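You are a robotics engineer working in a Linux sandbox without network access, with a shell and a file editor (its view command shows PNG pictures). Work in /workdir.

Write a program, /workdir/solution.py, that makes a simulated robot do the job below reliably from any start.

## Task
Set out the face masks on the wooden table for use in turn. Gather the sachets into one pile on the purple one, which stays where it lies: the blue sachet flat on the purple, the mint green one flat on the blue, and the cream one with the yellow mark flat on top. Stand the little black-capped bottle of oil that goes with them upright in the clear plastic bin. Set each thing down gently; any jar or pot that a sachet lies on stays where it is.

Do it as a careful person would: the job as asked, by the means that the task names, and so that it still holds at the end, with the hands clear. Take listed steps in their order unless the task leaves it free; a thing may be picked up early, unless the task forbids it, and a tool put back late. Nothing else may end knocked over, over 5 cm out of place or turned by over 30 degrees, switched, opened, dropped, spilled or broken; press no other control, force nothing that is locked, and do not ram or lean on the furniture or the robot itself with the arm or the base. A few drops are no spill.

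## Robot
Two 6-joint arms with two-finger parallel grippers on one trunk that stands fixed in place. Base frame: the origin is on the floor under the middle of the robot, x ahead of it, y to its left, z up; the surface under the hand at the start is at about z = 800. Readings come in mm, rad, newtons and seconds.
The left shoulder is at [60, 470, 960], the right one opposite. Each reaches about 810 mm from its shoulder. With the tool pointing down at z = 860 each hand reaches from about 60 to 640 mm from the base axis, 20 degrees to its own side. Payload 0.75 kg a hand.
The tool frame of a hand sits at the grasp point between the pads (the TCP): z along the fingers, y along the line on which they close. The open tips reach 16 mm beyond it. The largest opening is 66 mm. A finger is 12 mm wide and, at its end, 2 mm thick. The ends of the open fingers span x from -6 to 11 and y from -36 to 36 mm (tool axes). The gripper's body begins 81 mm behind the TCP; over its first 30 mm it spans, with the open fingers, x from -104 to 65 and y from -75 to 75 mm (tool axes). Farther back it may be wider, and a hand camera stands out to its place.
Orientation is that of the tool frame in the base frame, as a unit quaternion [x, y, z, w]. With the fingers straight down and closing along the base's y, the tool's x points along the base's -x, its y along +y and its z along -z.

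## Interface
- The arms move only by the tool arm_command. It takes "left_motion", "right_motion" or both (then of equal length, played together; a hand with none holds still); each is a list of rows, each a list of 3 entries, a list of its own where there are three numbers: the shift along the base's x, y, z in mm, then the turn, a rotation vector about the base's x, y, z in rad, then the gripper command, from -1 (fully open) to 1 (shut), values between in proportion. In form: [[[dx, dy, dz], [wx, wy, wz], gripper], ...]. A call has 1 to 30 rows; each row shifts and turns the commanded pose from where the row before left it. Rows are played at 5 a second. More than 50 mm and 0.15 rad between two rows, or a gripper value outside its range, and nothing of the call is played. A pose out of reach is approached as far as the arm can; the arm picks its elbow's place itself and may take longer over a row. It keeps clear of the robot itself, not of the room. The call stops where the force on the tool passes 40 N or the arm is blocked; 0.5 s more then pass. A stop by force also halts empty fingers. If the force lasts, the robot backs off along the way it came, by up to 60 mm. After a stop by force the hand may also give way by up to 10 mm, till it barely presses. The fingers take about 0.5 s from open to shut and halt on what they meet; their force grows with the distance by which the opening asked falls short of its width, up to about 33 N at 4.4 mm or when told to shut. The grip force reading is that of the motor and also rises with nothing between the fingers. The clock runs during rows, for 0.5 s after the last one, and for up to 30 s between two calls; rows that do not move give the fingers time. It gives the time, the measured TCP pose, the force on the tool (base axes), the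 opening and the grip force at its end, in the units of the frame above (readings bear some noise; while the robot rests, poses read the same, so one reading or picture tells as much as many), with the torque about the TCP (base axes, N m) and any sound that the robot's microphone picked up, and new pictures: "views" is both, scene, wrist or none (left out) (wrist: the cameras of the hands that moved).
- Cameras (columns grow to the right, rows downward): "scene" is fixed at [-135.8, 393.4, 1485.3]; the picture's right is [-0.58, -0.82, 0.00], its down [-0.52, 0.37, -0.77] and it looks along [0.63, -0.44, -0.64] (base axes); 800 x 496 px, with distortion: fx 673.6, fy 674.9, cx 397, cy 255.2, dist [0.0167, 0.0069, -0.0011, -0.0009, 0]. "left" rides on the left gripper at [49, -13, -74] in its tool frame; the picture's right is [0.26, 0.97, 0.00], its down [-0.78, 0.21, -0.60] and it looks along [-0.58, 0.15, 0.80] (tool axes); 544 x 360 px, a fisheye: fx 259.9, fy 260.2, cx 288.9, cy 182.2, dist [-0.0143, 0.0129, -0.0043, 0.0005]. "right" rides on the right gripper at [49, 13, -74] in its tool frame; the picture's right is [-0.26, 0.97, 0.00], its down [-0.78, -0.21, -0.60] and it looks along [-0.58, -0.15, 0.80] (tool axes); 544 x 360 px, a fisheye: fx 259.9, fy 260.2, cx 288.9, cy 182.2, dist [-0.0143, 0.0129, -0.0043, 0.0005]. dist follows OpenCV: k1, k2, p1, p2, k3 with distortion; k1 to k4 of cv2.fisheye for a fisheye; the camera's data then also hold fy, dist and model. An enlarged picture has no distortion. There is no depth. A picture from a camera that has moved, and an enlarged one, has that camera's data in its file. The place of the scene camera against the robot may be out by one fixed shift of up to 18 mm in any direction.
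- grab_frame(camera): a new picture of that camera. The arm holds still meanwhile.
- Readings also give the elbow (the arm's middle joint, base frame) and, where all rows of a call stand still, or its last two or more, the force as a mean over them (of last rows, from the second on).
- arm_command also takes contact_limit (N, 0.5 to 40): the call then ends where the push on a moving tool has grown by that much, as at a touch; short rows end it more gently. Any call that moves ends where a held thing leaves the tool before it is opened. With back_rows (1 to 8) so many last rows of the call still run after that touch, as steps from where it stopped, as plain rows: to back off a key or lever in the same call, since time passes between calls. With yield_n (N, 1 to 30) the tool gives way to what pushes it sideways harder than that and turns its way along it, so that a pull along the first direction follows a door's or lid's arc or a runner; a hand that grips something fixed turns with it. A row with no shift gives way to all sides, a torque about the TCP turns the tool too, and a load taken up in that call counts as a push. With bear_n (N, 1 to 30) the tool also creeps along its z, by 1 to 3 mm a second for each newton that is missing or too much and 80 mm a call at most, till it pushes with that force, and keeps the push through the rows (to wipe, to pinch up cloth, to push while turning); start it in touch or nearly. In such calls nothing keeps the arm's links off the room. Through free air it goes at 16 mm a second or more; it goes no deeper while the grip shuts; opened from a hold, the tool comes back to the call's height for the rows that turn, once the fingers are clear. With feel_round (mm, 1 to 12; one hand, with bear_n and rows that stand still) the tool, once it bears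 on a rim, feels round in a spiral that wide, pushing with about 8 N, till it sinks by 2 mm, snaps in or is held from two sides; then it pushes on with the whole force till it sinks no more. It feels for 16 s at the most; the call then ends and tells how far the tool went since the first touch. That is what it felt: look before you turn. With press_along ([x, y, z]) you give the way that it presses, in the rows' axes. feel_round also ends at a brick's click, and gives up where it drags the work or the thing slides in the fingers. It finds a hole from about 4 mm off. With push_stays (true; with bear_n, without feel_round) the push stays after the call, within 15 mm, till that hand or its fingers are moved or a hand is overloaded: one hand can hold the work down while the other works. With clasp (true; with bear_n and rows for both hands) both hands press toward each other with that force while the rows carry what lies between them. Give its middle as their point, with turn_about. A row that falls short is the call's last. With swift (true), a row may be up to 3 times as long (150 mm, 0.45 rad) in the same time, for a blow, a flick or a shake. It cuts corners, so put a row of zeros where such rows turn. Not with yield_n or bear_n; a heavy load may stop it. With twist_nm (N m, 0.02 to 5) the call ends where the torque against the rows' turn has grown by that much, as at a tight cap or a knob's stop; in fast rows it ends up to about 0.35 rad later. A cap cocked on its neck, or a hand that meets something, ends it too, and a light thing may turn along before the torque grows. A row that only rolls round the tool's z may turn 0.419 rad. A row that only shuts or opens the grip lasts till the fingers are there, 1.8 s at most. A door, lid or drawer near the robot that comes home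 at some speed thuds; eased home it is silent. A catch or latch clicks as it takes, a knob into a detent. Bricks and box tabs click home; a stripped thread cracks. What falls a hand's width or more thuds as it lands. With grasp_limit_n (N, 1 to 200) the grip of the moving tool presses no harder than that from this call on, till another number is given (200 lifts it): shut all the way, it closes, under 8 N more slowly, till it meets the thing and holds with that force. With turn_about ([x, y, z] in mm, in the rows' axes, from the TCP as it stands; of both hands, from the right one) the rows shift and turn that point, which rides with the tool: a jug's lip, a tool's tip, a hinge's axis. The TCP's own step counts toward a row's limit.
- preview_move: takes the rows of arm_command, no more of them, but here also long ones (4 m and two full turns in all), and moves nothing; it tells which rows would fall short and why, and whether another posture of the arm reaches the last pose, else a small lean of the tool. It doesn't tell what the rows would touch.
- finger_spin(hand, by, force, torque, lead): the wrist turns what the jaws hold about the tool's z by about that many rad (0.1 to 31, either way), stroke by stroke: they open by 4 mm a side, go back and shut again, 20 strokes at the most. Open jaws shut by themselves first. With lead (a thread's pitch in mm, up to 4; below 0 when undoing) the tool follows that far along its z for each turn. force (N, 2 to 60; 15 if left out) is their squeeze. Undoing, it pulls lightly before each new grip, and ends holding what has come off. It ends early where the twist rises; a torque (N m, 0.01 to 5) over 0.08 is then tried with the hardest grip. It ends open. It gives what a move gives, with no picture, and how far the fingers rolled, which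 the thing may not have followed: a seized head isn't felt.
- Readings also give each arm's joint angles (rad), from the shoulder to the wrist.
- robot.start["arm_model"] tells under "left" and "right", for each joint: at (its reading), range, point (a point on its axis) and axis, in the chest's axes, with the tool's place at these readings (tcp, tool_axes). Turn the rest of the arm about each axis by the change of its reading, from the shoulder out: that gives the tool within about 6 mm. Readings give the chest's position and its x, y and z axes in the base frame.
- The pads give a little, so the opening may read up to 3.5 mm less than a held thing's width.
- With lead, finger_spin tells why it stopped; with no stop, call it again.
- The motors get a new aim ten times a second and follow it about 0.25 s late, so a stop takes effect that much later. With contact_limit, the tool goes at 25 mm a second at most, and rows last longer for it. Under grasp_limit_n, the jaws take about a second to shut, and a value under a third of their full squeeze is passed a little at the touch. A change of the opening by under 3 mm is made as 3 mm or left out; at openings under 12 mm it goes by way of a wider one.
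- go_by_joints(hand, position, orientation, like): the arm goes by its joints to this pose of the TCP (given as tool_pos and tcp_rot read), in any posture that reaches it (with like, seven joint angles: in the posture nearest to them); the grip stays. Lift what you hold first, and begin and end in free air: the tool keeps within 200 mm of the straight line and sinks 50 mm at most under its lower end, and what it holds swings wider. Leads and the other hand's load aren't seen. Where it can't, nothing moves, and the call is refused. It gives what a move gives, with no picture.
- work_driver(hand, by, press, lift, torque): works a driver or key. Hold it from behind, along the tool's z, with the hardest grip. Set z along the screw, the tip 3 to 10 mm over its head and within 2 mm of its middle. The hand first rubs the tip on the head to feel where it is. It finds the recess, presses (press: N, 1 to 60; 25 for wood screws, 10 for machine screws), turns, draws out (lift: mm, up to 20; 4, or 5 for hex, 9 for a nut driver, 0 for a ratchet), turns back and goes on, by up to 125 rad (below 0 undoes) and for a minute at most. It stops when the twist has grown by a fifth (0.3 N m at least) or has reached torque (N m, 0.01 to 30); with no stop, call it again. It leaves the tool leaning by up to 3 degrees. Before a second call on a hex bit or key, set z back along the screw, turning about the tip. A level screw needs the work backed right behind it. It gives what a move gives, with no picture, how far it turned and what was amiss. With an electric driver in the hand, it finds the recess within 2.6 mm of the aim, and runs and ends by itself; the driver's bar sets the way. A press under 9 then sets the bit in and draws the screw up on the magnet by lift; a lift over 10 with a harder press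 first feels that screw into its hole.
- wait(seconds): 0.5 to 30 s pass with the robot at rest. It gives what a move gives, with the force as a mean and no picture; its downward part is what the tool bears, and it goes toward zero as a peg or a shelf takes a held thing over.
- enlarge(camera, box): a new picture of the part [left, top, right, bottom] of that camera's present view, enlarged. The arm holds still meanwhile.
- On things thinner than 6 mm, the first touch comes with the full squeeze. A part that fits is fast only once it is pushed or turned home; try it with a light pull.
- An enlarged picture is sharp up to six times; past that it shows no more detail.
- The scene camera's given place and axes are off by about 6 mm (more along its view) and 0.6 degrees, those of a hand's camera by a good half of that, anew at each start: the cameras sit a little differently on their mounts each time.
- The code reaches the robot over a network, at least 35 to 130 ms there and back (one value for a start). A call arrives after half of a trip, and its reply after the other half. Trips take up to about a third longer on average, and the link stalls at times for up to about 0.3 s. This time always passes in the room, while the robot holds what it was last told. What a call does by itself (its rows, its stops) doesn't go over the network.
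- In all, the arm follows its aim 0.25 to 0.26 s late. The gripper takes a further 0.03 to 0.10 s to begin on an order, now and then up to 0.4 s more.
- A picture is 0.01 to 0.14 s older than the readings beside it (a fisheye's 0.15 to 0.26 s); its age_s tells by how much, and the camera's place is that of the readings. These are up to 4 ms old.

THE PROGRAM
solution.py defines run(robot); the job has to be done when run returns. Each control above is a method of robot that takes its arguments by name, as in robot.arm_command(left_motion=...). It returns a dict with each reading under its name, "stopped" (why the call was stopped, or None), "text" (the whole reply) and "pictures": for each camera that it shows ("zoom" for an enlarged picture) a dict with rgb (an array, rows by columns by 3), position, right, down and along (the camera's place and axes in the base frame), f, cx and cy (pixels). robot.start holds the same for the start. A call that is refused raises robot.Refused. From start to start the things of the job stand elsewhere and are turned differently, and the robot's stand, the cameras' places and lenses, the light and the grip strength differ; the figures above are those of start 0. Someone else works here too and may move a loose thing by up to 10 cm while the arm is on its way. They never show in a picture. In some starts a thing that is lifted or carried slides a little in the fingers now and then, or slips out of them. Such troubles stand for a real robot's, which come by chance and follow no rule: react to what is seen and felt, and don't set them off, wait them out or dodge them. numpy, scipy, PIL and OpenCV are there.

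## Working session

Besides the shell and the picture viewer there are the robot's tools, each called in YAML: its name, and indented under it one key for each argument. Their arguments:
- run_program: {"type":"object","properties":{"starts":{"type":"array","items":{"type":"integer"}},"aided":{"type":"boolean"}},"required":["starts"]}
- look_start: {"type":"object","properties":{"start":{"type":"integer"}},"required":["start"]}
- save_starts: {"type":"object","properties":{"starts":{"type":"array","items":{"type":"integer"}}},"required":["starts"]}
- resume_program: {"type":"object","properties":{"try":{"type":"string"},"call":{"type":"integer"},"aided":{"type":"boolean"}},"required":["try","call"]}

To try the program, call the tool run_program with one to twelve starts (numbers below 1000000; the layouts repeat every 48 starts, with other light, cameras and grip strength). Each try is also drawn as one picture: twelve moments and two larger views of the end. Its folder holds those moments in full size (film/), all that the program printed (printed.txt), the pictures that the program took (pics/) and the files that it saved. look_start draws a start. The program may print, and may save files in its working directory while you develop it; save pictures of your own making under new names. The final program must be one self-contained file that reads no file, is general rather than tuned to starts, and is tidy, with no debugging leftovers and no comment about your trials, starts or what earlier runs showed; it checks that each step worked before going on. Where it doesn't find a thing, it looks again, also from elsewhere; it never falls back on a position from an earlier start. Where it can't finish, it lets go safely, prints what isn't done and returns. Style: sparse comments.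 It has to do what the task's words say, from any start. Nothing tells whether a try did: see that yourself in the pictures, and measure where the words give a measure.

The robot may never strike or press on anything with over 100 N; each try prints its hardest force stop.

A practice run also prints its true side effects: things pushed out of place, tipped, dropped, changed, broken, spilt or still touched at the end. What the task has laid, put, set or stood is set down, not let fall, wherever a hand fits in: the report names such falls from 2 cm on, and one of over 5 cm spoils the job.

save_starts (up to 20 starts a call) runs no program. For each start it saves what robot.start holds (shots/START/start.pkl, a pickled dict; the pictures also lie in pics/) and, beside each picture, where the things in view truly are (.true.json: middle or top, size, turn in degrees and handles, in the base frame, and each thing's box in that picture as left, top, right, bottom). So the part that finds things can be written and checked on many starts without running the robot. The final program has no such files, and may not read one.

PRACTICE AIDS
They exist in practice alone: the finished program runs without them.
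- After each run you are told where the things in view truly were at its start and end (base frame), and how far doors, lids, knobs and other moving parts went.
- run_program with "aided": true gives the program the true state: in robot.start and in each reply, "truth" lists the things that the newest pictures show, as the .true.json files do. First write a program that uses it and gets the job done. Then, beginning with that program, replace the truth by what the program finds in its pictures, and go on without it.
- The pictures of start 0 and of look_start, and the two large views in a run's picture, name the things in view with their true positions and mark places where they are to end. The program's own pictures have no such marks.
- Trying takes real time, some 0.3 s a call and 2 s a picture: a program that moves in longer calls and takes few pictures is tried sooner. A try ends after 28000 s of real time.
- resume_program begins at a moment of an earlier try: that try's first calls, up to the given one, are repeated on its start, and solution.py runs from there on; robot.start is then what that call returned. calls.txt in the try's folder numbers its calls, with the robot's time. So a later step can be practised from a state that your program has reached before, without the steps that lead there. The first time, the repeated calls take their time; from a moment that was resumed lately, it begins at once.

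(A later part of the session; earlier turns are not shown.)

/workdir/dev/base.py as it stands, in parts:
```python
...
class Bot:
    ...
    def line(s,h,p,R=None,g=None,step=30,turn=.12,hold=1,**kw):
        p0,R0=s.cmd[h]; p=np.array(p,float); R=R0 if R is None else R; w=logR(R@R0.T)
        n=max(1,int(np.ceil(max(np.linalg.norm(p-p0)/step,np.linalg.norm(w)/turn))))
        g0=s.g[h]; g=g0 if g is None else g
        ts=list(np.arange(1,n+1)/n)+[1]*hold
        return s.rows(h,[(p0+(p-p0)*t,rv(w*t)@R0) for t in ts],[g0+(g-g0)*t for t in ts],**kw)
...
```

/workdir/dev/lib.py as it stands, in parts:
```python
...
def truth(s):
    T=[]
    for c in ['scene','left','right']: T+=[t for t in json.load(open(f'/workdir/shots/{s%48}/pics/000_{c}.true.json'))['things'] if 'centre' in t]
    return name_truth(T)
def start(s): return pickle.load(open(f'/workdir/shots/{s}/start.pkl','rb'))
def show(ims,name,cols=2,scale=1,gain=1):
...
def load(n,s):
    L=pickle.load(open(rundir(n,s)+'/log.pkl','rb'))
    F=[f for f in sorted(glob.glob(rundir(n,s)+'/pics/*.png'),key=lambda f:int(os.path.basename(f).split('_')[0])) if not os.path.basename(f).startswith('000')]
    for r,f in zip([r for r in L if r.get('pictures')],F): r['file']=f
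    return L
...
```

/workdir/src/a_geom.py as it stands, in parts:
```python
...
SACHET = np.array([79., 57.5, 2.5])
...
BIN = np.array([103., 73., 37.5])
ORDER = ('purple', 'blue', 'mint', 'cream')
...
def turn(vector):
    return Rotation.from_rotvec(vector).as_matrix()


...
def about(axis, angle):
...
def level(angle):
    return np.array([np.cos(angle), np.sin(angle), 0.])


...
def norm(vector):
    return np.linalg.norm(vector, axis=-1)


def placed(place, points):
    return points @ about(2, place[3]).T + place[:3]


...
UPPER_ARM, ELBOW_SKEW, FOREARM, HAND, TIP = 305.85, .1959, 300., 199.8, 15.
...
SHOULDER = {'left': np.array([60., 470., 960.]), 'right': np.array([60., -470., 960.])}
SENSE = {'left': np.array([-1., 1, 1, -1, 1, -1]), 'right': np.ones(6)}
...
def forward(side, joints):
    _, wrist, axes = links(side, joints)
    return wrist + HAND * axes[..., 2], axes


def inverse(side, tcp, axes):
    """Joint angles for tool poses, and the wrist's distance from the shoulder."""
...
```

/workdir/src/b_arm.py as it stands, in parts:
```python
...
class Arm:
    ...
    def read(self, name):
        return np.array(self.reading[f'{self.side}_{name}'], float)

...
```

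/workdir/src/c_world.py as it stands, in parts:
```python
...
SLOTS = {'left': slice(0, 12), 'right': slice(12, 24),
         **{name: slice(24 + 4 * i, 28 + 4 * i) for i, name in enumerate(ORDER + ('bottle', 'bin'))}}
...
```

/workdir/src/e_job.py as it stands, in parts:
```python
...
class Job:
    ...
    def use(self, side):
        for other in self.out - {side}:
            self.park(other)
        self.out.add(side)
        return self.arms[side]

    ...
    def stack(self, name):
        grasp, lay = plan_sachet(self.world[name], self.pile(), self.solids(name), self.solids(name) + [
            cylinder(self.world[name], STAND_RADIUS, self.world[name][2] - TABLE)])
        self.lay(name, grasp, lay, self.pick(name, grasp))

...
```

```bash
cd /workdir; cat dev/lib.py dev/spy.py dev/aid.py dev/hook.py dev/mk.sh dev/tplan.py; ls runs | tail -20; ls view | head -50
```

```text
import glob,json,pickle,time,os,sys
for f in sorted(glob.glob('/workdir/src/[a-y]_*.py')): exec(compile(open(f).read(),f,'exec'))
np.set_printoptions(suppress=True,precision=2,linewidth=170)
def name_truth(T):
    o={}; S=sorted({(tuple(t['centre']),t['yaw']) for t in T if t['name']=='face mask sachet' and 'centre' in t and 'yaw' in t})
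    for c,y in S:
        n='blue' if c[2]>880 else 'purple' if c[2]<820 else 'mint' if 'cream' in o else 'cream'
        o[n]=np.array([c[0],c[1],c[2]+.5,np.radians(y+90)])
    for t in T:
        if 'centre' not in t: continue
        if t['name']=='oil dropper bottle': o['bottle']=np.array([*t['centre'],0.])
        if t['name']=='clear organiser bin': o['bin']=np.array([*t['centre'],np.radians(t['yaw']+90)])
    return o
def truth(s):
    T=[]
    for c in ['scene','left','right']: T+=[t for t in json.load(open(f'/workdir/shots/{s%48}/pics/000_{c}.true.json'))['things'] if 'centre' in t]
    return name_truth(T)
def start(s): return pickle.load(open(f'/workdir/shots/{s}/start.pkl','rb'))
def show(ims,name,cols=2,scale=1,gain=1):
    ims=[np.clip(i.astype(float)*gain,0,255).astype(np.uint8) for i in ims]
    ims=[np.dstack([i]*3) if i.ndim==2 else i for i in ims]
    H=max(i.shape[0] for i in ims); W=max(i.shape[1] for i in ims)
    ims=[cv2.copyMakeBorder(i,0,H-i.shape[0],0,W-i.shape[1],cv2.BORDER_CONSTANT) for i in ims]
    while len(ims)%cols: ims.append(ims[0]*0)
    im=np.vstack([np.hstack(ims[i:i+cols]) for i in range(0,len(ims),cols)])
    if scale!=1: im=cv2.resize(im,None,fx=scale,fy=scale,interpolation=cv2.INTER_AREA)
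    cv2.imwrite(f'/workdir/view/{name}.png',im[:,:,::-1])
def rundir(n,s): return f'/workdir/runs/{int(n):03d}_start{s}'
def load(n,s):
    L=pickle.load(open(rundir(n,s)+'/log.pkl','rb'))
    F=[f for f in sorted(glob.glob(rundir(n,s)+'/pics/*.png'),key=lambda f:int(os.path.basename(f).split('_')[0])) if not os.path.basename(f).startswith('000')]
    for r,f in zip([r for r in L if r.get('pictures')],F): r['file']=f
    return L
def pic(n,s,rec,key=None):
    key=key or list(rec['pictures'])[0]
    c=dict(rec['pictures'][key]); c['rgb']=cv2.imread(rec['file'])[:,:,::-1].copy(); return c
class FakeArm(Arm):
    def __init__(s,side,reading): s.side=side; s.reading=reading
def shots_of(n,s):
    L=load(n,s); out=[]; last=None
    for i,r in enumerate(L):
        if 'left_tool_pos' in r: last=r
        if r['call'] in('grab_frame','enlarge'):
            nx=L[i+1] if i+1<len(L) and L[i+1]['call']=='mark' else {}
            out.append((r,last,nx))
    return out


def _spy():
    def err(p,t): return '(%d,%d,%d,%d)'%(*(p[:3]-t[:3]).round(),round(wrap(p[3]-t[3],np.pi)/DEG))
    def woken(near):
        T=[t for t in (TAP.truth or []) if t['name']=='face mask sachet' and 'corners' in t]
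        return min(T,key=lambda t:norm(np.array(t['centre'])-near)) if T else None
    look0=Job.look
    def look(self,arm,**kw):
        r=look0(self,arm,**kw); w=self.world
        TAP.mark('look',side=arm.side,kw={k:v for k,v in kw.items()},ok=r,mean=w.mean.copy(),known=set(w.known),slack=self.shots[-1].slack,spread=w.spread.copy())
        if kw.get('watch') and not r: print('  watch',kw['watch'],'failed at',TAP.n)
        return r
    Job.look=look
    survey0=Job.survey
    def survey(self):
        survey0(self)
        if TAP.truth:
            T=name_truth(TAP.start['truth']); T['bottle']=T.get('bottle',np.zeros(4))+[0,0,43,0]
            print('survey',len(self.shots),' '.join(n[:2]+err(self.world[n],T[n]) for n in T if n in self.world.known))
    Job.survey=survey
    pick0=Job.pick
    def pick(self,name,g):
        print(name,'%s%s%+d h%+d p%d/%d'%(g.hold.side[0],'u' if g.hold.roll*OUTWARD[g.hold.side]<0 else 'd',round(g.hold.lean/DEG),round(wrap(self.world[name][3]+g.edge*np.pi/2)/DEG),round(g.pitch/DEG),round(g.hang/DEG)),end=' ')
        TAP.mark('pick',name=name,grasp=tuple(g[1:])); return pick0(self,name,g)
    Job.pick=pick
    go0=Arm.go
    def go(self,hold,way,*a,**kw):
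        go0(self,hold,way,*a,**kw)
        if TAP.truth and self.opening==0 and BITES:
            TAP.grab_frame(camera=self.side); p,R=self.true_pose(); tip=p+15*R[:,2]; t=woken(tip)
            if t is not None and norm(t['centre']-tip)<110:
                C=(np.array(t['corners'])-tip)@R; C=C[np.argsort(norm(C[:,1:]) )]; a,b=C[0],C[1]; d=(b-a)/norm(b-a); m=(a+b)/2
                print('[%.0f|%.0f|%.0f]'%((m-d*(m@d))[2],m@d*np.sign(d[0]),np.degrees(np.arctan(d[2]/d[0]))),end='')
    Arm.go=go
    lay0=Job.lay
    def lay(self,name,g,l,raised):
        pile=self.pile()
        try: lay0(self,name,g,l,raised)
        finally: print(' > %+d a%d p%d/%d s%d z%d'%(round(wrap(pile[3]+l.turn)/DEG),round(abs(wrap(l.turn-g.edge*np.pi/2,np.pi))/DEG),round(l.pitch/DEG),round(l.hang/DEG),l.slide,round(l.last_slope/DEG)),end=' ')
        H=about(2,pile[3]+l.turn); print('seen',((self.world[name]-self.world['purple'])[:3]@H)[:2].round(),end=' ')
        t=woken(pile[:3]+[0,0,5])
        if t: print('true',((np.array(t['centre'])-name_truth(TAP.start['truth'])['purple'][:3])@H).round(),end='')
        print()
    Job.lay=lay
BITES=True
_spy()


def name_truth(T):
    o={}; S=sorted({(tuple(t['centre']),t['yaw']) for t in T if t['name']=='face mask sachet' and 'centre' in t and 'yaw' in t})
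    for c,y in S:
        n='blue' if c[2]>880 else 'purple' if c[2]<820 else 'mint' if 'cream' in o else 'cream'
        o[n]=np.array([c[0],c[1],c[2]+.5,np.radians(y+90)])
    for t in T:
        if 'centre' not in t: continue
        if t['name']=='oil dropper bottle': o['bottle']=np.array([*t['centre'],0.])
        if t['name']=='clear organiser bin': o['bin']=np.array([*t['centre'],np.radians(t['yaw']+90)])
    return o


import pickle as _pk, time as _time, traceback as _tb
class _Tap:
    def __init__(s, robot):
        s._r = robot; s.start = robot.start; s.Refused = robot.Refused; s.log = []; s.n = 0; s.truth = robot.start.get('truth')
    def mark(s, tag, **kw): s.log.append(dict(call='mark', tag=tag, n=s.n, **kw))
    def __getattr__(s, name):
        f = getattr(s._r, name)
        def call(**kw):
            r = f(**kw); s.n += 1
            d = {k: v for k, v in r.items() if k != 'pictures'}
            d['pictures'] = {c: {k: v for k, v in p.items() if k != 'rgb'} for c, p in (r.get('pictures') or {}).items()}
            d.update(call=name, kw=kw, n=s.n); s.log.append(d)
            if r.get('truth'): s.truth = r['truth']
            return r
        return call
_run = run
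def run(robot):
    global TAP
    np.set_printoptions(suppress=True, precision=2, linewidth=200)
    TAP = _Tap(robot)
    try: _run(TAP)
    except Trouble as e: print('TROUBLE',TAP.n,e)
    except Exception: print(_tb.format_exc()[-900:])
    finally: _pk.dump(TAP.log, open('log.pkl', 'wb'))
#!/bin/bash
cd /workdir; cat src/[a-y]_*.py "$@" dev/hook.py > solution.py; python -m py_compile solution.py
exec(open('/workdir/dev/lib.py').read())
from multiprocessing import Pool
def one(s):
    W=truth(s); out='%2d'%s; t0=time.time()
    pile=W['purple'].copy()
    for i,n in enumerate(ORDER[1:]):
        base=[PLATFORM,cylinder(W['bottle'],16,83),Solid(W['bin'],BIN,15.)]+[Solid(W[k],SACHET,8.) for k in ORDER[i+2:]]
        st={k:cylinder(W[k],37,W[k][2]-802.5) for k in ORDER[1:]}
        r=plan_sachet(W[n],pile,base+[v for k,v in st.items() if k!=n],base+list(st.values()))
        pile[2]+=5
        if r is None: out+=' | NONE'; continue
        c,(g,l)=r
        out+=' | %4.1f %s%s%+3d h%+4d p%d/%d > %+4d a%2d p%d/%d s%2d'%(c,g.hold.side[0],'u' if g.hold.roll*OUTWARD[g.hold.side]<0 else 'd',round(g.hold.lean/DEG),round(wrap(W[n][3]+g.edge*np.pi/2)/DEG),round(g.pitch/DEG),round(g.hang/DEG),round(wrap(pile[3]+l.turn)/DEG),round(abs(wrap(l.turn-g.edge*np.pi/2,np.pi))/DEG),round(l.pitch/DEG),round(l.hang/DEG),l.slide)
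    return out+' %ds'%(time.time()-t0)
if __name__=='__main__':
    S=[int(a) for a in sys.argv[1:]] or range(48)
    with Pool(2) as p:
        for o in p.imap(one,S): print(o,flush=True)
012_start0
012_start1
012_start21
012_start29
012_start3
012_start4
013_start10
013_start15
013_start17
013_start28
013_start36
013_start42
013_start44
013_start7
014_start1
014_start21
014_start29
014_start3
014_start35
014_start4
a.png
b.png
m0.png
m1.png
m2.png
m3.png
m4.png
m5.png
m6.png
m7.png
w.png
```

View /workdir/start0/pics/000_scene.png

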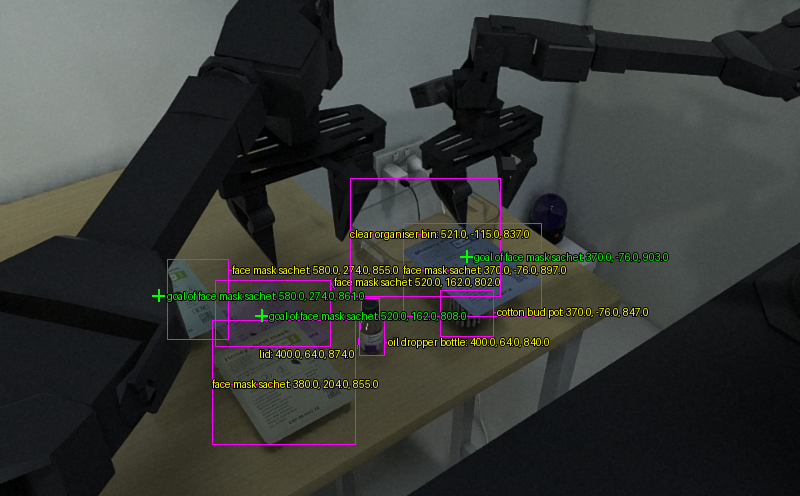

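```bash
cd /workdir; cat > dev/plans.py <<'EOF'
exec(open('/workdir/dev/lib.py').read())
COL={'purple':(170,80,200),'blue':(60,100,255),'mint':(80,220,160),'cream':(230,220,140),'bin':(200,200,200),'bottle':(255,60,60)}
def px(p,k): return np.round(np.stack([(520-p[...,1])*k,(800-p[...,0])*k],-1)).astype(np.int32)
def draw(s,k=.3):
    W=truth(s); im=np.full((int(760*k),int(1040*k),3),40,np.uint8)
    for n in ('bin','purple','cream','mint','blue'):
        h=BIN if n=='bin' else SACHET
        c=placed(W[n],np.array([[1,1,0],[1,-1,0],[-1,-1,0],[-1,1,0]])*h)
        cv2.polylines(im,[px(c,k)],True,COL[n],1,cv2.LINE_AA)
        if n in ORDER[1:]: cv2.circle(im,tuple(int(v) for v in px(W[n],k)),int(37*k),COL[n],1,cv2.LINE_AA)
    cv2.circle(im,tuple(int(v) for v in px(W['bottle'],k)),int(16*k),COL['bottle'],-1,cv2.LINE_AA)
    for sd in SHOULDER: cv2.circle(im,tuple(int(v) for v in px(SHOULDER[sd],k)),5,(255,255,255),-1)
    cv2.line(im,tuple(int(v) for v in px(np.array([180,520]),k)),tuple(int(v) for v in px(np.array([180,-520]),k)),(90,90,90))
    cv2.putText(im,str(s),(4,14),0,.5,(255,255,255)); im[-1]=0; im[:,-1]=0
    return im
if __name__=='__main__':
    show([draw(s) for s in range(24)],'a',cols=5)
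    show([draw(s) for s in range(24,48)],'b',cols=5)
EOF
python dev/plans.py
```

```text
(no output)
```

View /workdir/view/a.png

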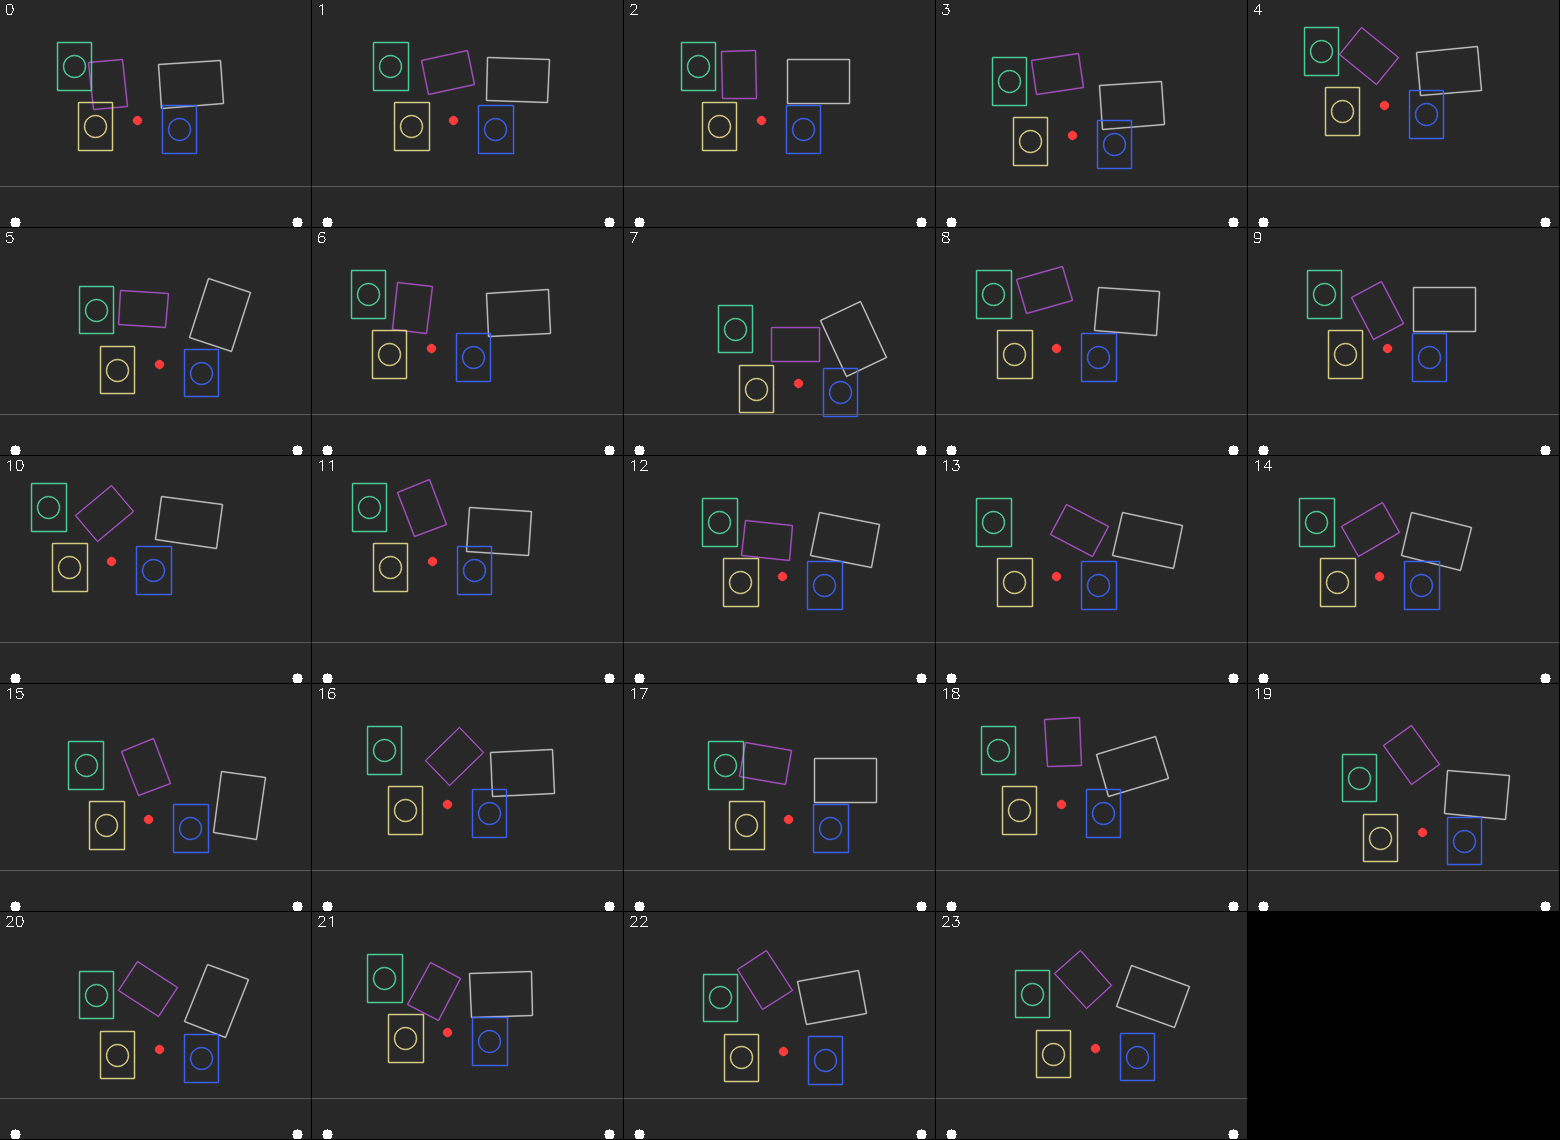

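View /workdir/view/b.png

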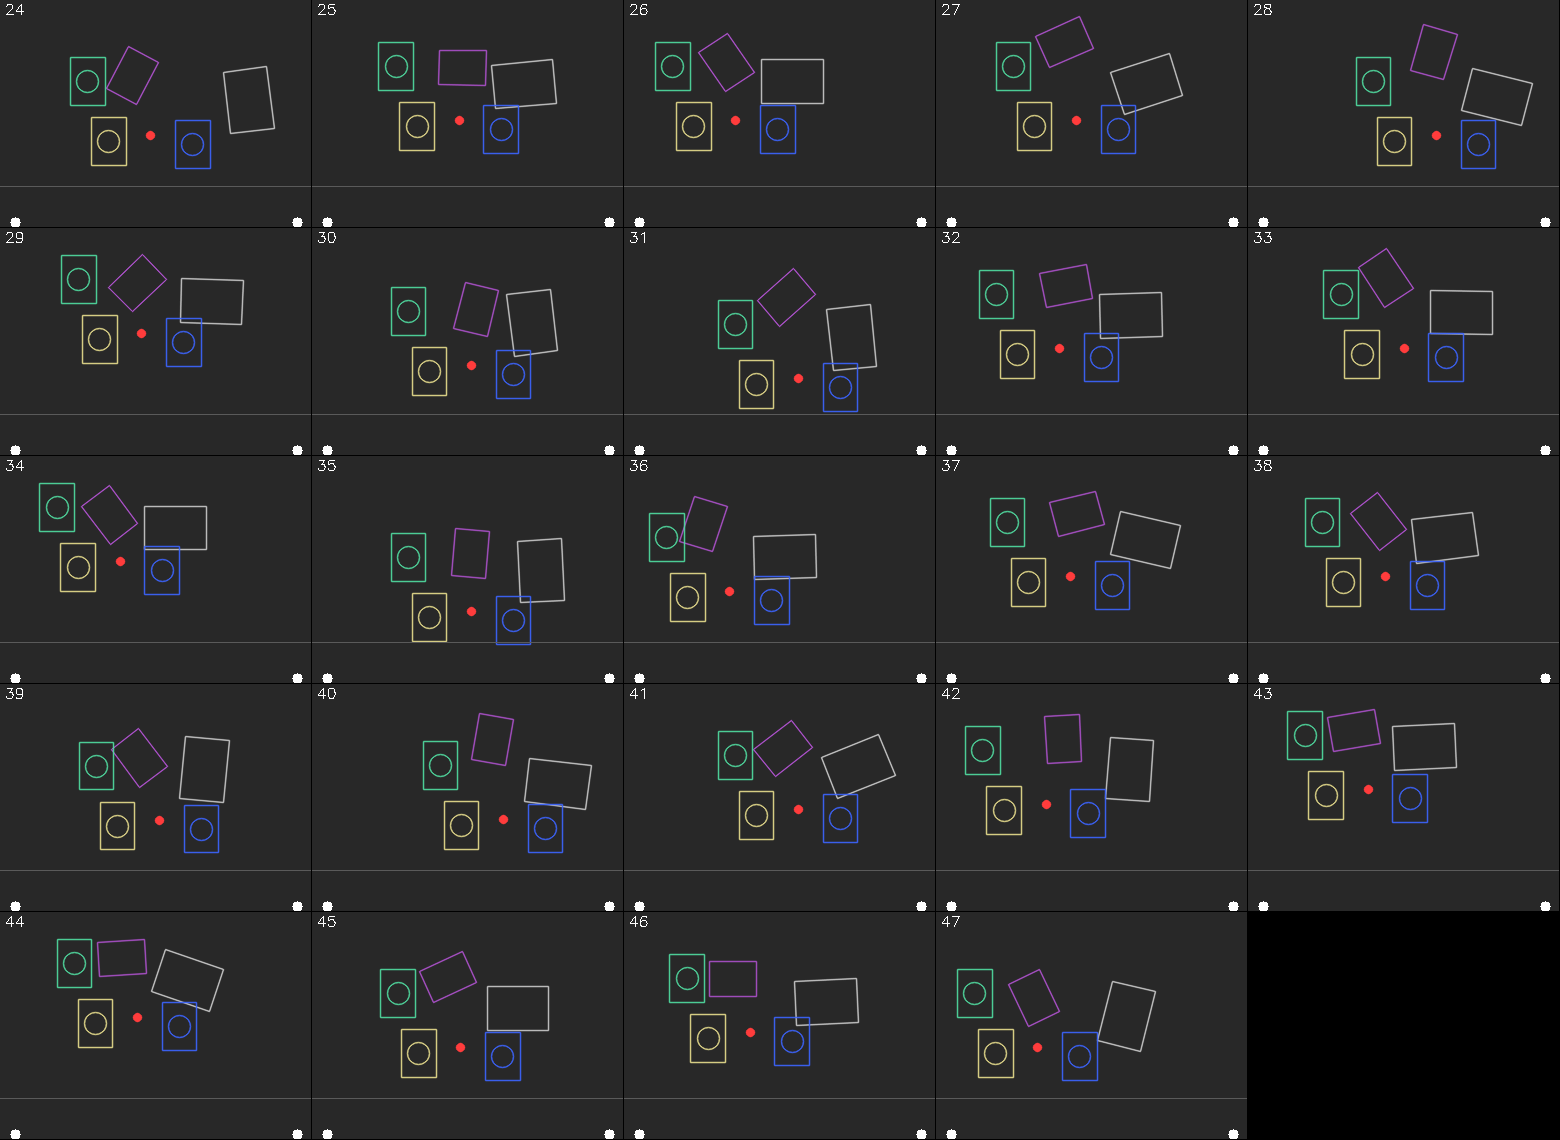

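```bash
cd /workdir; for s in 1 29 21 3; do echo "== $s"; cat runs/014_start$s/printed.txt; done; python - <<'EOF'
exec(open('/workdir/dev/lib.py').read())
L=load(14,1)
for r in L[::-1]:
    if r.get('truth'):
        for t in r['truth']:
            if 'corners' in t: print(t)
        break
print(L[-3].get('time'), len(L))
for r in L:
    if r['call']=='mark' and r['tag']=='pick': print('PICK',r['name'])
    elif r['call']=='arm_command' : print(r['n'],r['time'],len(list(r['kw'].values())[0]),r['left_width'],r['right_width'],end=' | ')
EOF
```

```text
== 1
survey 5 bl(1,-2,0,0) cr(3,-1,0,0) pu(4,-2,0,0) mi(3,-1,0,0) bo(0,1,0,0) bi(2,-4,0,0)
blue ru+0 h+90 p25/70 [21|-3|-89][-11|5|17][-10|7|9][-11|5|3] > +42 a30 p47/50 s40 z14 seen [ 4. -4.] true [ 4. -4.  4.]
mint lu+0 h-90 p25/70 [-14|2|-1][-12|-1|-3][-13|-2|-4][-13|-1|-4] > -18 a30 p57/57 s0 z14 seen [ 7. -0.] true [ 9. -0.  8.]
cream lu+0 h-90 p25/70 [-13|4|7][-9|4|-7][-10|3|-4][-5|4|-4] > -18 a30 p57/57 s40 z14 seen [12. -6.] true [11. -1.  8.]
== 29
survey 5 bl(2,-5,0,0) cr(2,-4,-1,0) pu(4,-3,0,0) mi(1,-2,0,0) bo(0,-4,0,0) bi(4,-6,0,1)
blue ru+0 h+90 p25/70 [24|-1|85][33|34|-23][-10|4|-17][-10|4|0] > +34 a10 p38/40 s40 z14 seen [ 2. -2.] true [ 4. -1.  4.]
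mint lu-20 h-90 p25/70 [-7|0|-10][-7|3|-17][-7|6|-25][-9|6|-20]  watch mint failed at 100
 > -76 a60 p57/57 s40 z2 seen [19. -4.] true [ 21. -21.   8.]
cream lu+0 h-89 p25/70 [-13|-5|-5][-10|-3|2][-4|-6|-1] > -56 a80 p47/50 s40 z2 TROUBLE 129 the left arm stopped: stopped in row 1 (left hand): the held thing left the tool; the commanded pose is now the measured one
== 21
survey 5 bl(-2,-1,1,-1) cr(2,0,0,-1) pu(1,-2,0,0) mi(3,-1,1,-1) bo(0,1,0,0) bi(-2,-4,0,-1)
blue ld-20 h-1 p25/48 [-2|4|88][-16|-2|81][-14|3|59][-14|-3|-2] > +2 a30 p67/80 s40 z14 seen [  3. -21.] true [  2. -22.   4.]
mint lu-20 h-91 p25/70 [-10|8|-24][-14|-3|80][-19|5|77][-5|9|-20] > -118 a0 p67/80 s0 z14 seen [20.  3.] true [22. 13.  4.]
cream lu-20 h-90 p25/70   watch cream failed at 106
[6|5|-86][-0|10|-7][6|3|-76][-15|-2|8]  watch cream failed at 133
 > -118 a0 p57/75 s0 z14 seen [21. 20.] true [21.  2.  8.]
== 3
survey 6 bl(7,-1,1,0) cr(6,0,2,0) mi(7,0,0,0) pu(8,-1,0,0) bo(5,2,0,0) bi(6,-2,0,-1)
blue lu+0 h-90 p39/48 [29|2|63][56|-12|59] > -2 a10 p57/57 s0 z14 TROUBLE 46 the left arm stopped: stopped in row 1 (left hand): the held thing left the tool; the commanded pose is now the measured one
{'name': 'face mask sachet', 'centre': [567.0, 68.0, 807.0], 'corners': [[660.0, 40.0, 807.0], [565.0, 165.0, 808.0], [475.0, 96.0, 808.0], [570.0, -28.0, 808.0]], 'top_z': 809.0}
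{'name': 'face mask sachet', 'centre': [569.0, 65.0, 811.0], 'corners': [[651.0, 117.0, 811.0], [546.0, 159.0, 812.0], [488.0, 14.0, 811.0], [592.0, -28.0, 812.0]], 'top_z': 813.0}
{'name': 'face mask sachet', 'centre': [571.0, 59.0, 815.0], 'corners': [[655.0, 106.0, 815.0], [552.0, 153.0, 815.0], [487.0, 11.0, 815.0], [590.0, -36.0, 815.0]], 'top_z': 817.0}
228.7 162
1 4.1 17 66.0 66.0 | 2 6.7 10 66.0 66.0 | 5 11.2 4 66.0 66.0 | 8 15.2 6 66.0 66.0 | 11 20.9 16 66.0 66.0 | 12 24.3 14 66.0 66.0 | 15 27.3 5 66.0 66.0 | PICK blue
18 44.0 15 66.0 45.8 | 19 45.5 4 66.0 0.0 | 21 49.3 4 66.0 46.0 | 24 52.9 7 66.0 46.0 | 27 56.1 6 66.0 46.0 | 28 56.9 1 66.0 46.0 | 29 57.7 1 66.0 46.0 | 32 60.6 4 66.0 46.0 | 33 62.0 4 66.0 13.9 | 34 63.4 4 66.0 0.7 | 36 68.3 16 66.0 0.9 | 38 71.4 12 66.0 0.8 | 42 75.1 8 66.0 1.0 | 43 75.9 1 66.0 1.0 | 44 76.7 1 66.0 1.0 | 48 83.5 24 66.0 0.4 | 49 84.3 1 66.0 0.8 | 50 85.1 1 66.0 0.8 | 52 86.2 2 66.0 14.2 | 53 88.0 6 66.0 14.2 | 54 91.0 12 66.0 14.2 | 55 95.8 21 66.0 66.0 | PICK mint
58 104.0 18 66.0 66.0 | 59 107.6 15 47.1 66.0 | 60 109.2 4 0.0 66.0 | 62 113.0 4 46.0 66.0 | 65 116.5 7 46.0 66.0 | 68 119.7 6 46.0 66.0 | 69 120.5 1 46.0 66.0 | 70 121.3 1 46.0 66.0 | 73 124.2 4 46.0 66.0 | 74 125.0 1 46.0 66.0 | 75 126.0 1 46.0 66.0 | 76 127.3 4 14.0 66.0 | 77 133.6 4 1.4 66.0 | 79 139.3 20 1.4 66.0 | 81 143.2 16 1.4 66.0 | 85 146.8 8 1.4 66.0 | 86 147.6 1 1.4 66.0 | 87 148.4 1 1.4 66.0 | 91 155.3 24 1.4 66.0 | 92 156.1 1 1.4 66.0 | 93 156.9 1 1.4 66.0 | 95 158.0 2 13.8 66.0 | 96 160.2 7 13.7 66.0 | 97 163.2 12 13.7 66.0 | 98 169.1 26 63.7 66.0 | PICK cream
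101 178.1 17 45.8 66.0 | 104 181.6 7 45.8 66.0 | 107 184.9 6 45.8 66.0 | 108 185.7 1 45.8 66.0 | 109 186.5 1 45.8 66.0 | 112 189.4 4 45.8 66.0 | 113 190.8 4 14.0 66.0 | 114 192.4 4 1.0 66.0 | 116 197.9 19 0.7 66.0 | 118 201.9 16 0.9 66.0 | 122 205.6 8 1.0 66.0 | 123 206.6 1 1.0 66.0 | 124 207.3 1 1.0 66.0 | 128 214.7 26 1.3 66.0 | 129 215.4 1 1.2 66.0 | 131 217.1 2 14.0 66.0 | 132 218.8 6 14.0 66.0 | 133 221.8 12 14.0 66.0 | 134 227.7 26 64.1 66.0 | 
```

```bash
cd /workdir; python - <<'EOF'
exec(open('/workdir/dev/lib.py').read())
for s in (1,29,21,3,4,35):
    L=load(14,s); T0=truth(s); name=None; mean=None
    for i,r in enumerate(L):
        if r['call']=='mark' and r['tag']=='pick': name=r['name']; g=r['grasp']; cnt=0; print(); print(s,name,np.round(g,2),end=': ')
        if r['call']=='mark' and r['tag']=='look' and name and name in r['known'] and cnt<3:
            cnt+=1; mean=r['mean']; side=r['side']; slack=r['slack']
            if cnt==3:
                P=mean[SLOTS[name]]; H=about(2,P[3]+g[0]*np.pi/2); print('est-true',((P-T0[name])[:3]@H).round(1),end=' ')
                k=0
                for q in L[i+1:]:
                    if q['call']=='arm_command':
                        j=np.delete(np.array(q[side+'_joint angles']),2); p,R=forward(side,j+mean[SLOTS[side]][:6]); tip=p+slack[:3]+15*R[:,2]
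                        print('w%.0f'%q[side+'_width'],((tip-P[:3])@H).round(0)[[0,2]],'F',(np.array(q[side+'_ft_force'])@H).round(0)[[0,2]],end=' ')
                        if q[side+'_width']<5: break
                print()
                J0=[t for t in start(s)['truth']] if 0 else None
                last=[q for q in L if q.get('truth')]
                near=[t for q in L[i:] if q.get('truth') for t in q['truth'] if 'centre' in t and 'sachet' not in t['name'] and norm(np.array(t['centre'][:2])-T0[name][:2])<25]
                seen={}
                for t in near: seen.setdefault(t['name'],t)
                print('    ',[(n,((np.array(t['centre'])-T0[name][:3])@H).round(0).tolist(),t.get('size')) for n,t in seen.items()],end='')
EOF
```

```text
1 blue [1.   0.44 1.22]: est-true [-3.  -1.9  0.5] w46 [-31.   7.] F [-8.  4.] w14 [-41.  16.] F [ 7. -6.] w1 [-41.  16.] F [ 6. -2.] 
     [('cotton bud pot', [0.0, 0.0, -50.0], [74.0, 74.0, 95.0])]
1 mint [3.   0.44 1.22]: est-true [2.4 3.6 0.6] w46 [-28.   4.] F [-1. -7.] w46 [-29.  16.] F [ 1. -8.] w46 [-30.   5.] F [1. 3.] w14 [-41.   3.] F [2. 4.] w1 [-41.   2.] F [2. 3.] 
     [('face cream jar', [0.0, 0.0, -30.0], [64.0, 64.0, 49.0]), ('lid', [-2.0, -1.0, -8.0], [72.0, 72.0, 10.0])]
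1 cream [3.   0.44 1.22]: est-true [1.6 4.  0.2] w46 [-31.   8.] F [-3.  5.] w14 [-40.   7.] F [ 2. -0.] w1 [-41.   6.] F [1. 0.] 
     [('clay mask jar', [0.0, 0.0, -30.0], [64.0, 64.0, 49.0]), ('lid', [1.0, 0.0, -8.0], [72.0, 72.0, 10.0])]
29 blue [1.   0.44 1.22]: est-true [-3.4 -0.6  0.8] w46 [-30.   6.] F [-7.  4.] w14 [-41.  14.] F [ 7. -8.] w1 [-41.  15.] F [ 5. -0.] 
     [('cotton bud pot', [0.0, 0.0, -50.0], [74.0, 74.0, 95.0])]
29 mint [3.   0.44 1.22]: est-true [ 0.5 -0.1 -0. ] w46 [-30.  15.] F [-1. -8.] w46 [-29.   4.] F [-0.  4.] w46 [-29.   4.] F [0. 5.] w14 [-42.   6.] F [1. 0.] w0 [-42.   6.] F [ 0. -0.] 
     [('face cream jar', [1.0, -0.0, -30.0], [64.0, 64.0, 49.0]), ('lid', [1.0, -0.0, -8.0], [72.0, 72.0, 10.0])]
29 cream [3.   0.44 1.22]: est-true [ 0.6 -1.5 -0.5] w46 [-29.   6.] F [-4.  5.] w14 [-42.   1.] F [ 4. -7.] w1 [-44.   2.] F [2. 0.] 
     [('clay mask jar', [0.0, 0.0, -30.0], [64.0, 64.0, 49.0]), ('lid', [1.0, -0.0, -8.0], [72.0, 72.0, 10.0])]
21 blue [0.   0.44 0.84]: est-true [-1.8 -2.   0.7] w46 [-52.   6.] F [-4.  4.] w46 [-51.   6.] F [-1.  4.] w14 [-62.   4.] F [ 4. -9.] w1 [-62.   4.] F [ 3. -2.] 
     [('cotton bud pot', [0.0, 0.0, -50.0], [74.0, 74.0, 95.0])]
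21 mint [3.   0.44 1.22]: est-true [1.7 2.6 0.4] w47 [-29.  11.] F [-2. -8.] w47 [-31.   8.] F [2. 5.] w47 [-30.   7.] F [-0.  5.] w14 [-43.   8.] F [2. 4.] w1 [-43.   8.] F [1. 4.] 
     [('face cream jar', [0.0, 0.0, -30.0], [64.0, 64.0, 49.0]), ('lid', [0.0, 0.0, -8.0], [72.0, 72.0, 10.0])]
21 cream [3.   0.44 1.22]: est-true [-0.7  1.6  0.9] w45 [-30.   8.] F [-3.  7.] w45 [-29.   7.] F [-2.  7.] w13 [-42.   4.] F [2. 1.] w1 [-42.   3.] F [3. 0.] 
     [('clay mask jar', [0.0, 0.0, -30.0], [64.0, 64.0, 49.0]), ('lid', [1.0, 0.0, -8.0], [72.0, 72.0, 10.0])]
3 blue [3.   0.68 0.84]: est-true [-1.2  4.8  1.4] w46 [-26.  -3.] F [-11.   3.] w14 [-39.  15.] F [14. -6.] w1 [-41.  14.] F [11.  0.] 
     [('cotton bud pot', [0.0, 0.0, -50.0], [74.0, 74.0, 95.0])]
4 blue [3.   0.68 0.84]: est-true [-1.6  3.1  1.4] w46 [-26.  -2.] F [-13.   1.] w14 [-37.  18.] F [15. -5.] w0 [-38.  18.] F [14. -4.] 
     [('cotton bud pot', [0.0, 0.0, -50.0], [74.0, 74.0, 95.0])]
35 blue [3.   0.68 0.84]: est-true [-0.9  0.2  3.4] w46 [-26.  -3.] F [-15.   2.] w46 [-24.  -3.] F [-14.   4.] w46 [-24.   3.] F [17. -5.] w14 [-38.  18.] F [18. -6.] w2 [-40.  17.] F [15. -0.] 
     [('cotton bud pot', [0.0, 0.0, -50.0], [74.0, 74.0, 95.0])]
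```

```bash
cd /workdir; cat > dev/lagdata.py <<'EOF'
exec(open('/workdir/dev/lib.py').read())
def calls(n,s):
    L=load(n,s); S=start(s%48) if s<48 else None; out=[]
    if S is None:
        S=[r for r in L if r['call']=='mark' and r['tag']=='start'][0]
    cur={sd:(np.array(S[sd+'_tool_pos'],float),Rotation.from_quat(S[sd+'_tcp_rot']).as_matrix()) for sd in SHOULDER}
    prev={sd:np.delete(np.array(S[sd+'_joint angles']),2) for sd in SHOULDER}
    for i,r in enumerate(L):
        if r['call']!='arm_command': continue
        for sd in SHOULDER:
            rows=r['kw'].get(sd+'_motion')
            if not rows: continue
            p,R=cur[sd]; P=[p]; RR=[R]
            for d,w,g in rows: p=p+d; R=turn(w)@R; P.append(p); RR.append(R)
            q=inverse(sd,np.array(P),np.array(RR))[0]
            m=np.delete(np.array(r[sd+'_joint angles']),2)
            later=None
            if i+1<len(L):
                nx=[x for x in L[i+1:i+3] if x['call']!='mark'][:1]
                if nx and nx[0]['call']=='wait': later=np.delete(np.array(nx[0][sd+'_joint angles']),2)
            out.append(dict(run=n,s=s,n=r['n'],side=sd,cmd=q,before=prev[sd],after=m,later=later,stopped=r['stopped'],width=r[sd+'_width'],F=r[sd+'_ft_force']))
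            prev[sd]=m if later is None else later
            cur[sd]=(p,R)
            if r['stopped']: cur[sd]=(np.array(r[sd+'_tool_pos'],float),Rotation.from_quat(r[sd+'_tcp_rot']).as_matrix())
    return out
def everything(runs):
    D=[]
    for n in runs:
        for d in glob.glob('/workdir/runs/%03d_start*'%n):
            if os.path.exists(d+'/log.pkl'): D+=calls(n,int(d.split('start')[-1]))
    return D
EOF
cat > dev/l1.py <<'EOF'
exec(open('/workdir/dev/lagdata.py').read())
import matplotlib; matplotlib.use('Agg'); import matplotlib.pyplot as plt
D=[d for d in everything([12,13,14]) if not d['stopped']]
fig,ax=plt.subplots(2,3,figsize=(16,9))
for j,a in enumerate(ax.flat):
    for d in D:
        q=d['after']; e=(q-d['cmd'][-1])[j]*1000; mv=(q-d['before'])[j]; c=d['cmd'][:,j]; last=c[-1]-c[max(0,len(c)-3)]
        if abs(mv)<.004 or mv*last<=0 or (len(c)>3 and abs(last)<.01): continue
        reach=UPPER_ARM*np.sin(q[1]+ELBOW_SKEW)+FOREARM*np.sin(q[1]+q[2]); ax_=forward(d['side'],q)[1][:,2]; h=ax_@level(q[0]*SENSE[d['side']][0])
        x={1:reach+80*h,2:300*np.sin(q[1]+q[2])+80*h}.get(j,q[j])
        a.plot(x,e,'.' if len(c)>2 else 'x',color=('r' if mv>0 else 'b') if d['side']=='left' else ('orange' if mv>0 else 'c'),ms=4)
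    a.set_title('joint %d'%j); a.grid()
plt.tight_layout(); plt.savefig('view/a.png',dpi=80)
EOF
python dev/l1.py 2>&1 | tail -3
```

```text
    import matplotlib; matplotlib.use('Agg'); import matplotlib.pyplot as plt
    ^^^^^^^^^^^^^^^^^
ModuleNotFoundError: No module named 'matplotlib'
```

```bash
cd /workdir; cat >> dev/lib.py <<'EOF'
def scatter(series,title='',W=520,H=340,xl=None,yl=None):
    im=np.full((H,W,3),255,np.uint8); A=np.concatenate([np.array(p,float).reshape(-1,2) for p,c in series])
    xl=xl or (A[:,0].min(),A[:,0].max()+1e-9); yl=yl or (A[:,1].min(),A[:,1].max()+1e-9)
    f=lambda x,y:(int(40+(x-xl[0])/(xl[1]-xl[0])*(W-50)),int(H-20-(y-yl[0])/(yl[1]-yl[0])*(H-40)))
    for t in np.linspace(0,1,6):
        x=xl[0]+t*(xl[1]-xl[0]); y=yl[0]+t*(yl[1]-yl[0])
        cv2.line(im,f(x,yl[0]),f(x,yl[1]),(225,)*3); cv2.line(im,f(xl[0],y),f(xl[1],y),(225,)*3)
        cv2.putText(im,'%.3g'%x,(f(x,0)[0]-14,H-5),0,.38,(0,0,0)); cv2.putText(im,'%.3g'%y,(1,f(0,y)[1]+4),0,.38,(0,0,0))
    for p,c in series:
        for x,y in np.array(p,float).reshape(-1,2): cv2.circle(im,f(x,y),2,c,-1)
    cv2.putText(im,title,(45,14),0,.5,(0,0,0)); return im
EOF
cat > dev/l1.py <<'EOF'
exec(open('/workdir/dev/lagdata.py').read())
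D=[d for d in everything([12,13,14]) if not d['stopped']]
ims=[]
for j in range(6):
    S=[]
    for d in D:
        q=d['after']; e=(q-d['cmd'][-1])[j]*1000; mv=(q-d['before'])[j]; c=d['cmd'][:,j]; last=c[-1]-c[max(0,len(c)-3)]
        if abs(mv)<.004 or mv*last<=0 or (len(c)>3 and abs(last)<.01): continue
        reach=UPPER_ARM*np.sin(q[1]+ELBOW_SKEW)+FOREARM*np.sin(q[1]+q[2]); ax_=forward(d['side'],q)[1][:,2]; h=ax_@level(q[0]*SENSE[d['side']][0])
        x={1:reach+80*h,2:300*np.sin(q[1]+q[2])+80*h}.get(j,q[j])
        S.append(((x,e),((255,0,0) if mv>0 else (0,0,255)) if d['side']=='left' else ((255,160,0) if mv>0 else (0,200,200))))
    ims.append(scatter(S,'joint %d'%j,yl={1:(-20,80),2:(-20,30)}.get(j,(-20,20))))
show(ims,'a',cols=3)
EOF
python dev/l1.py 2>&1 | tail -3
```

```text
(no output)
```

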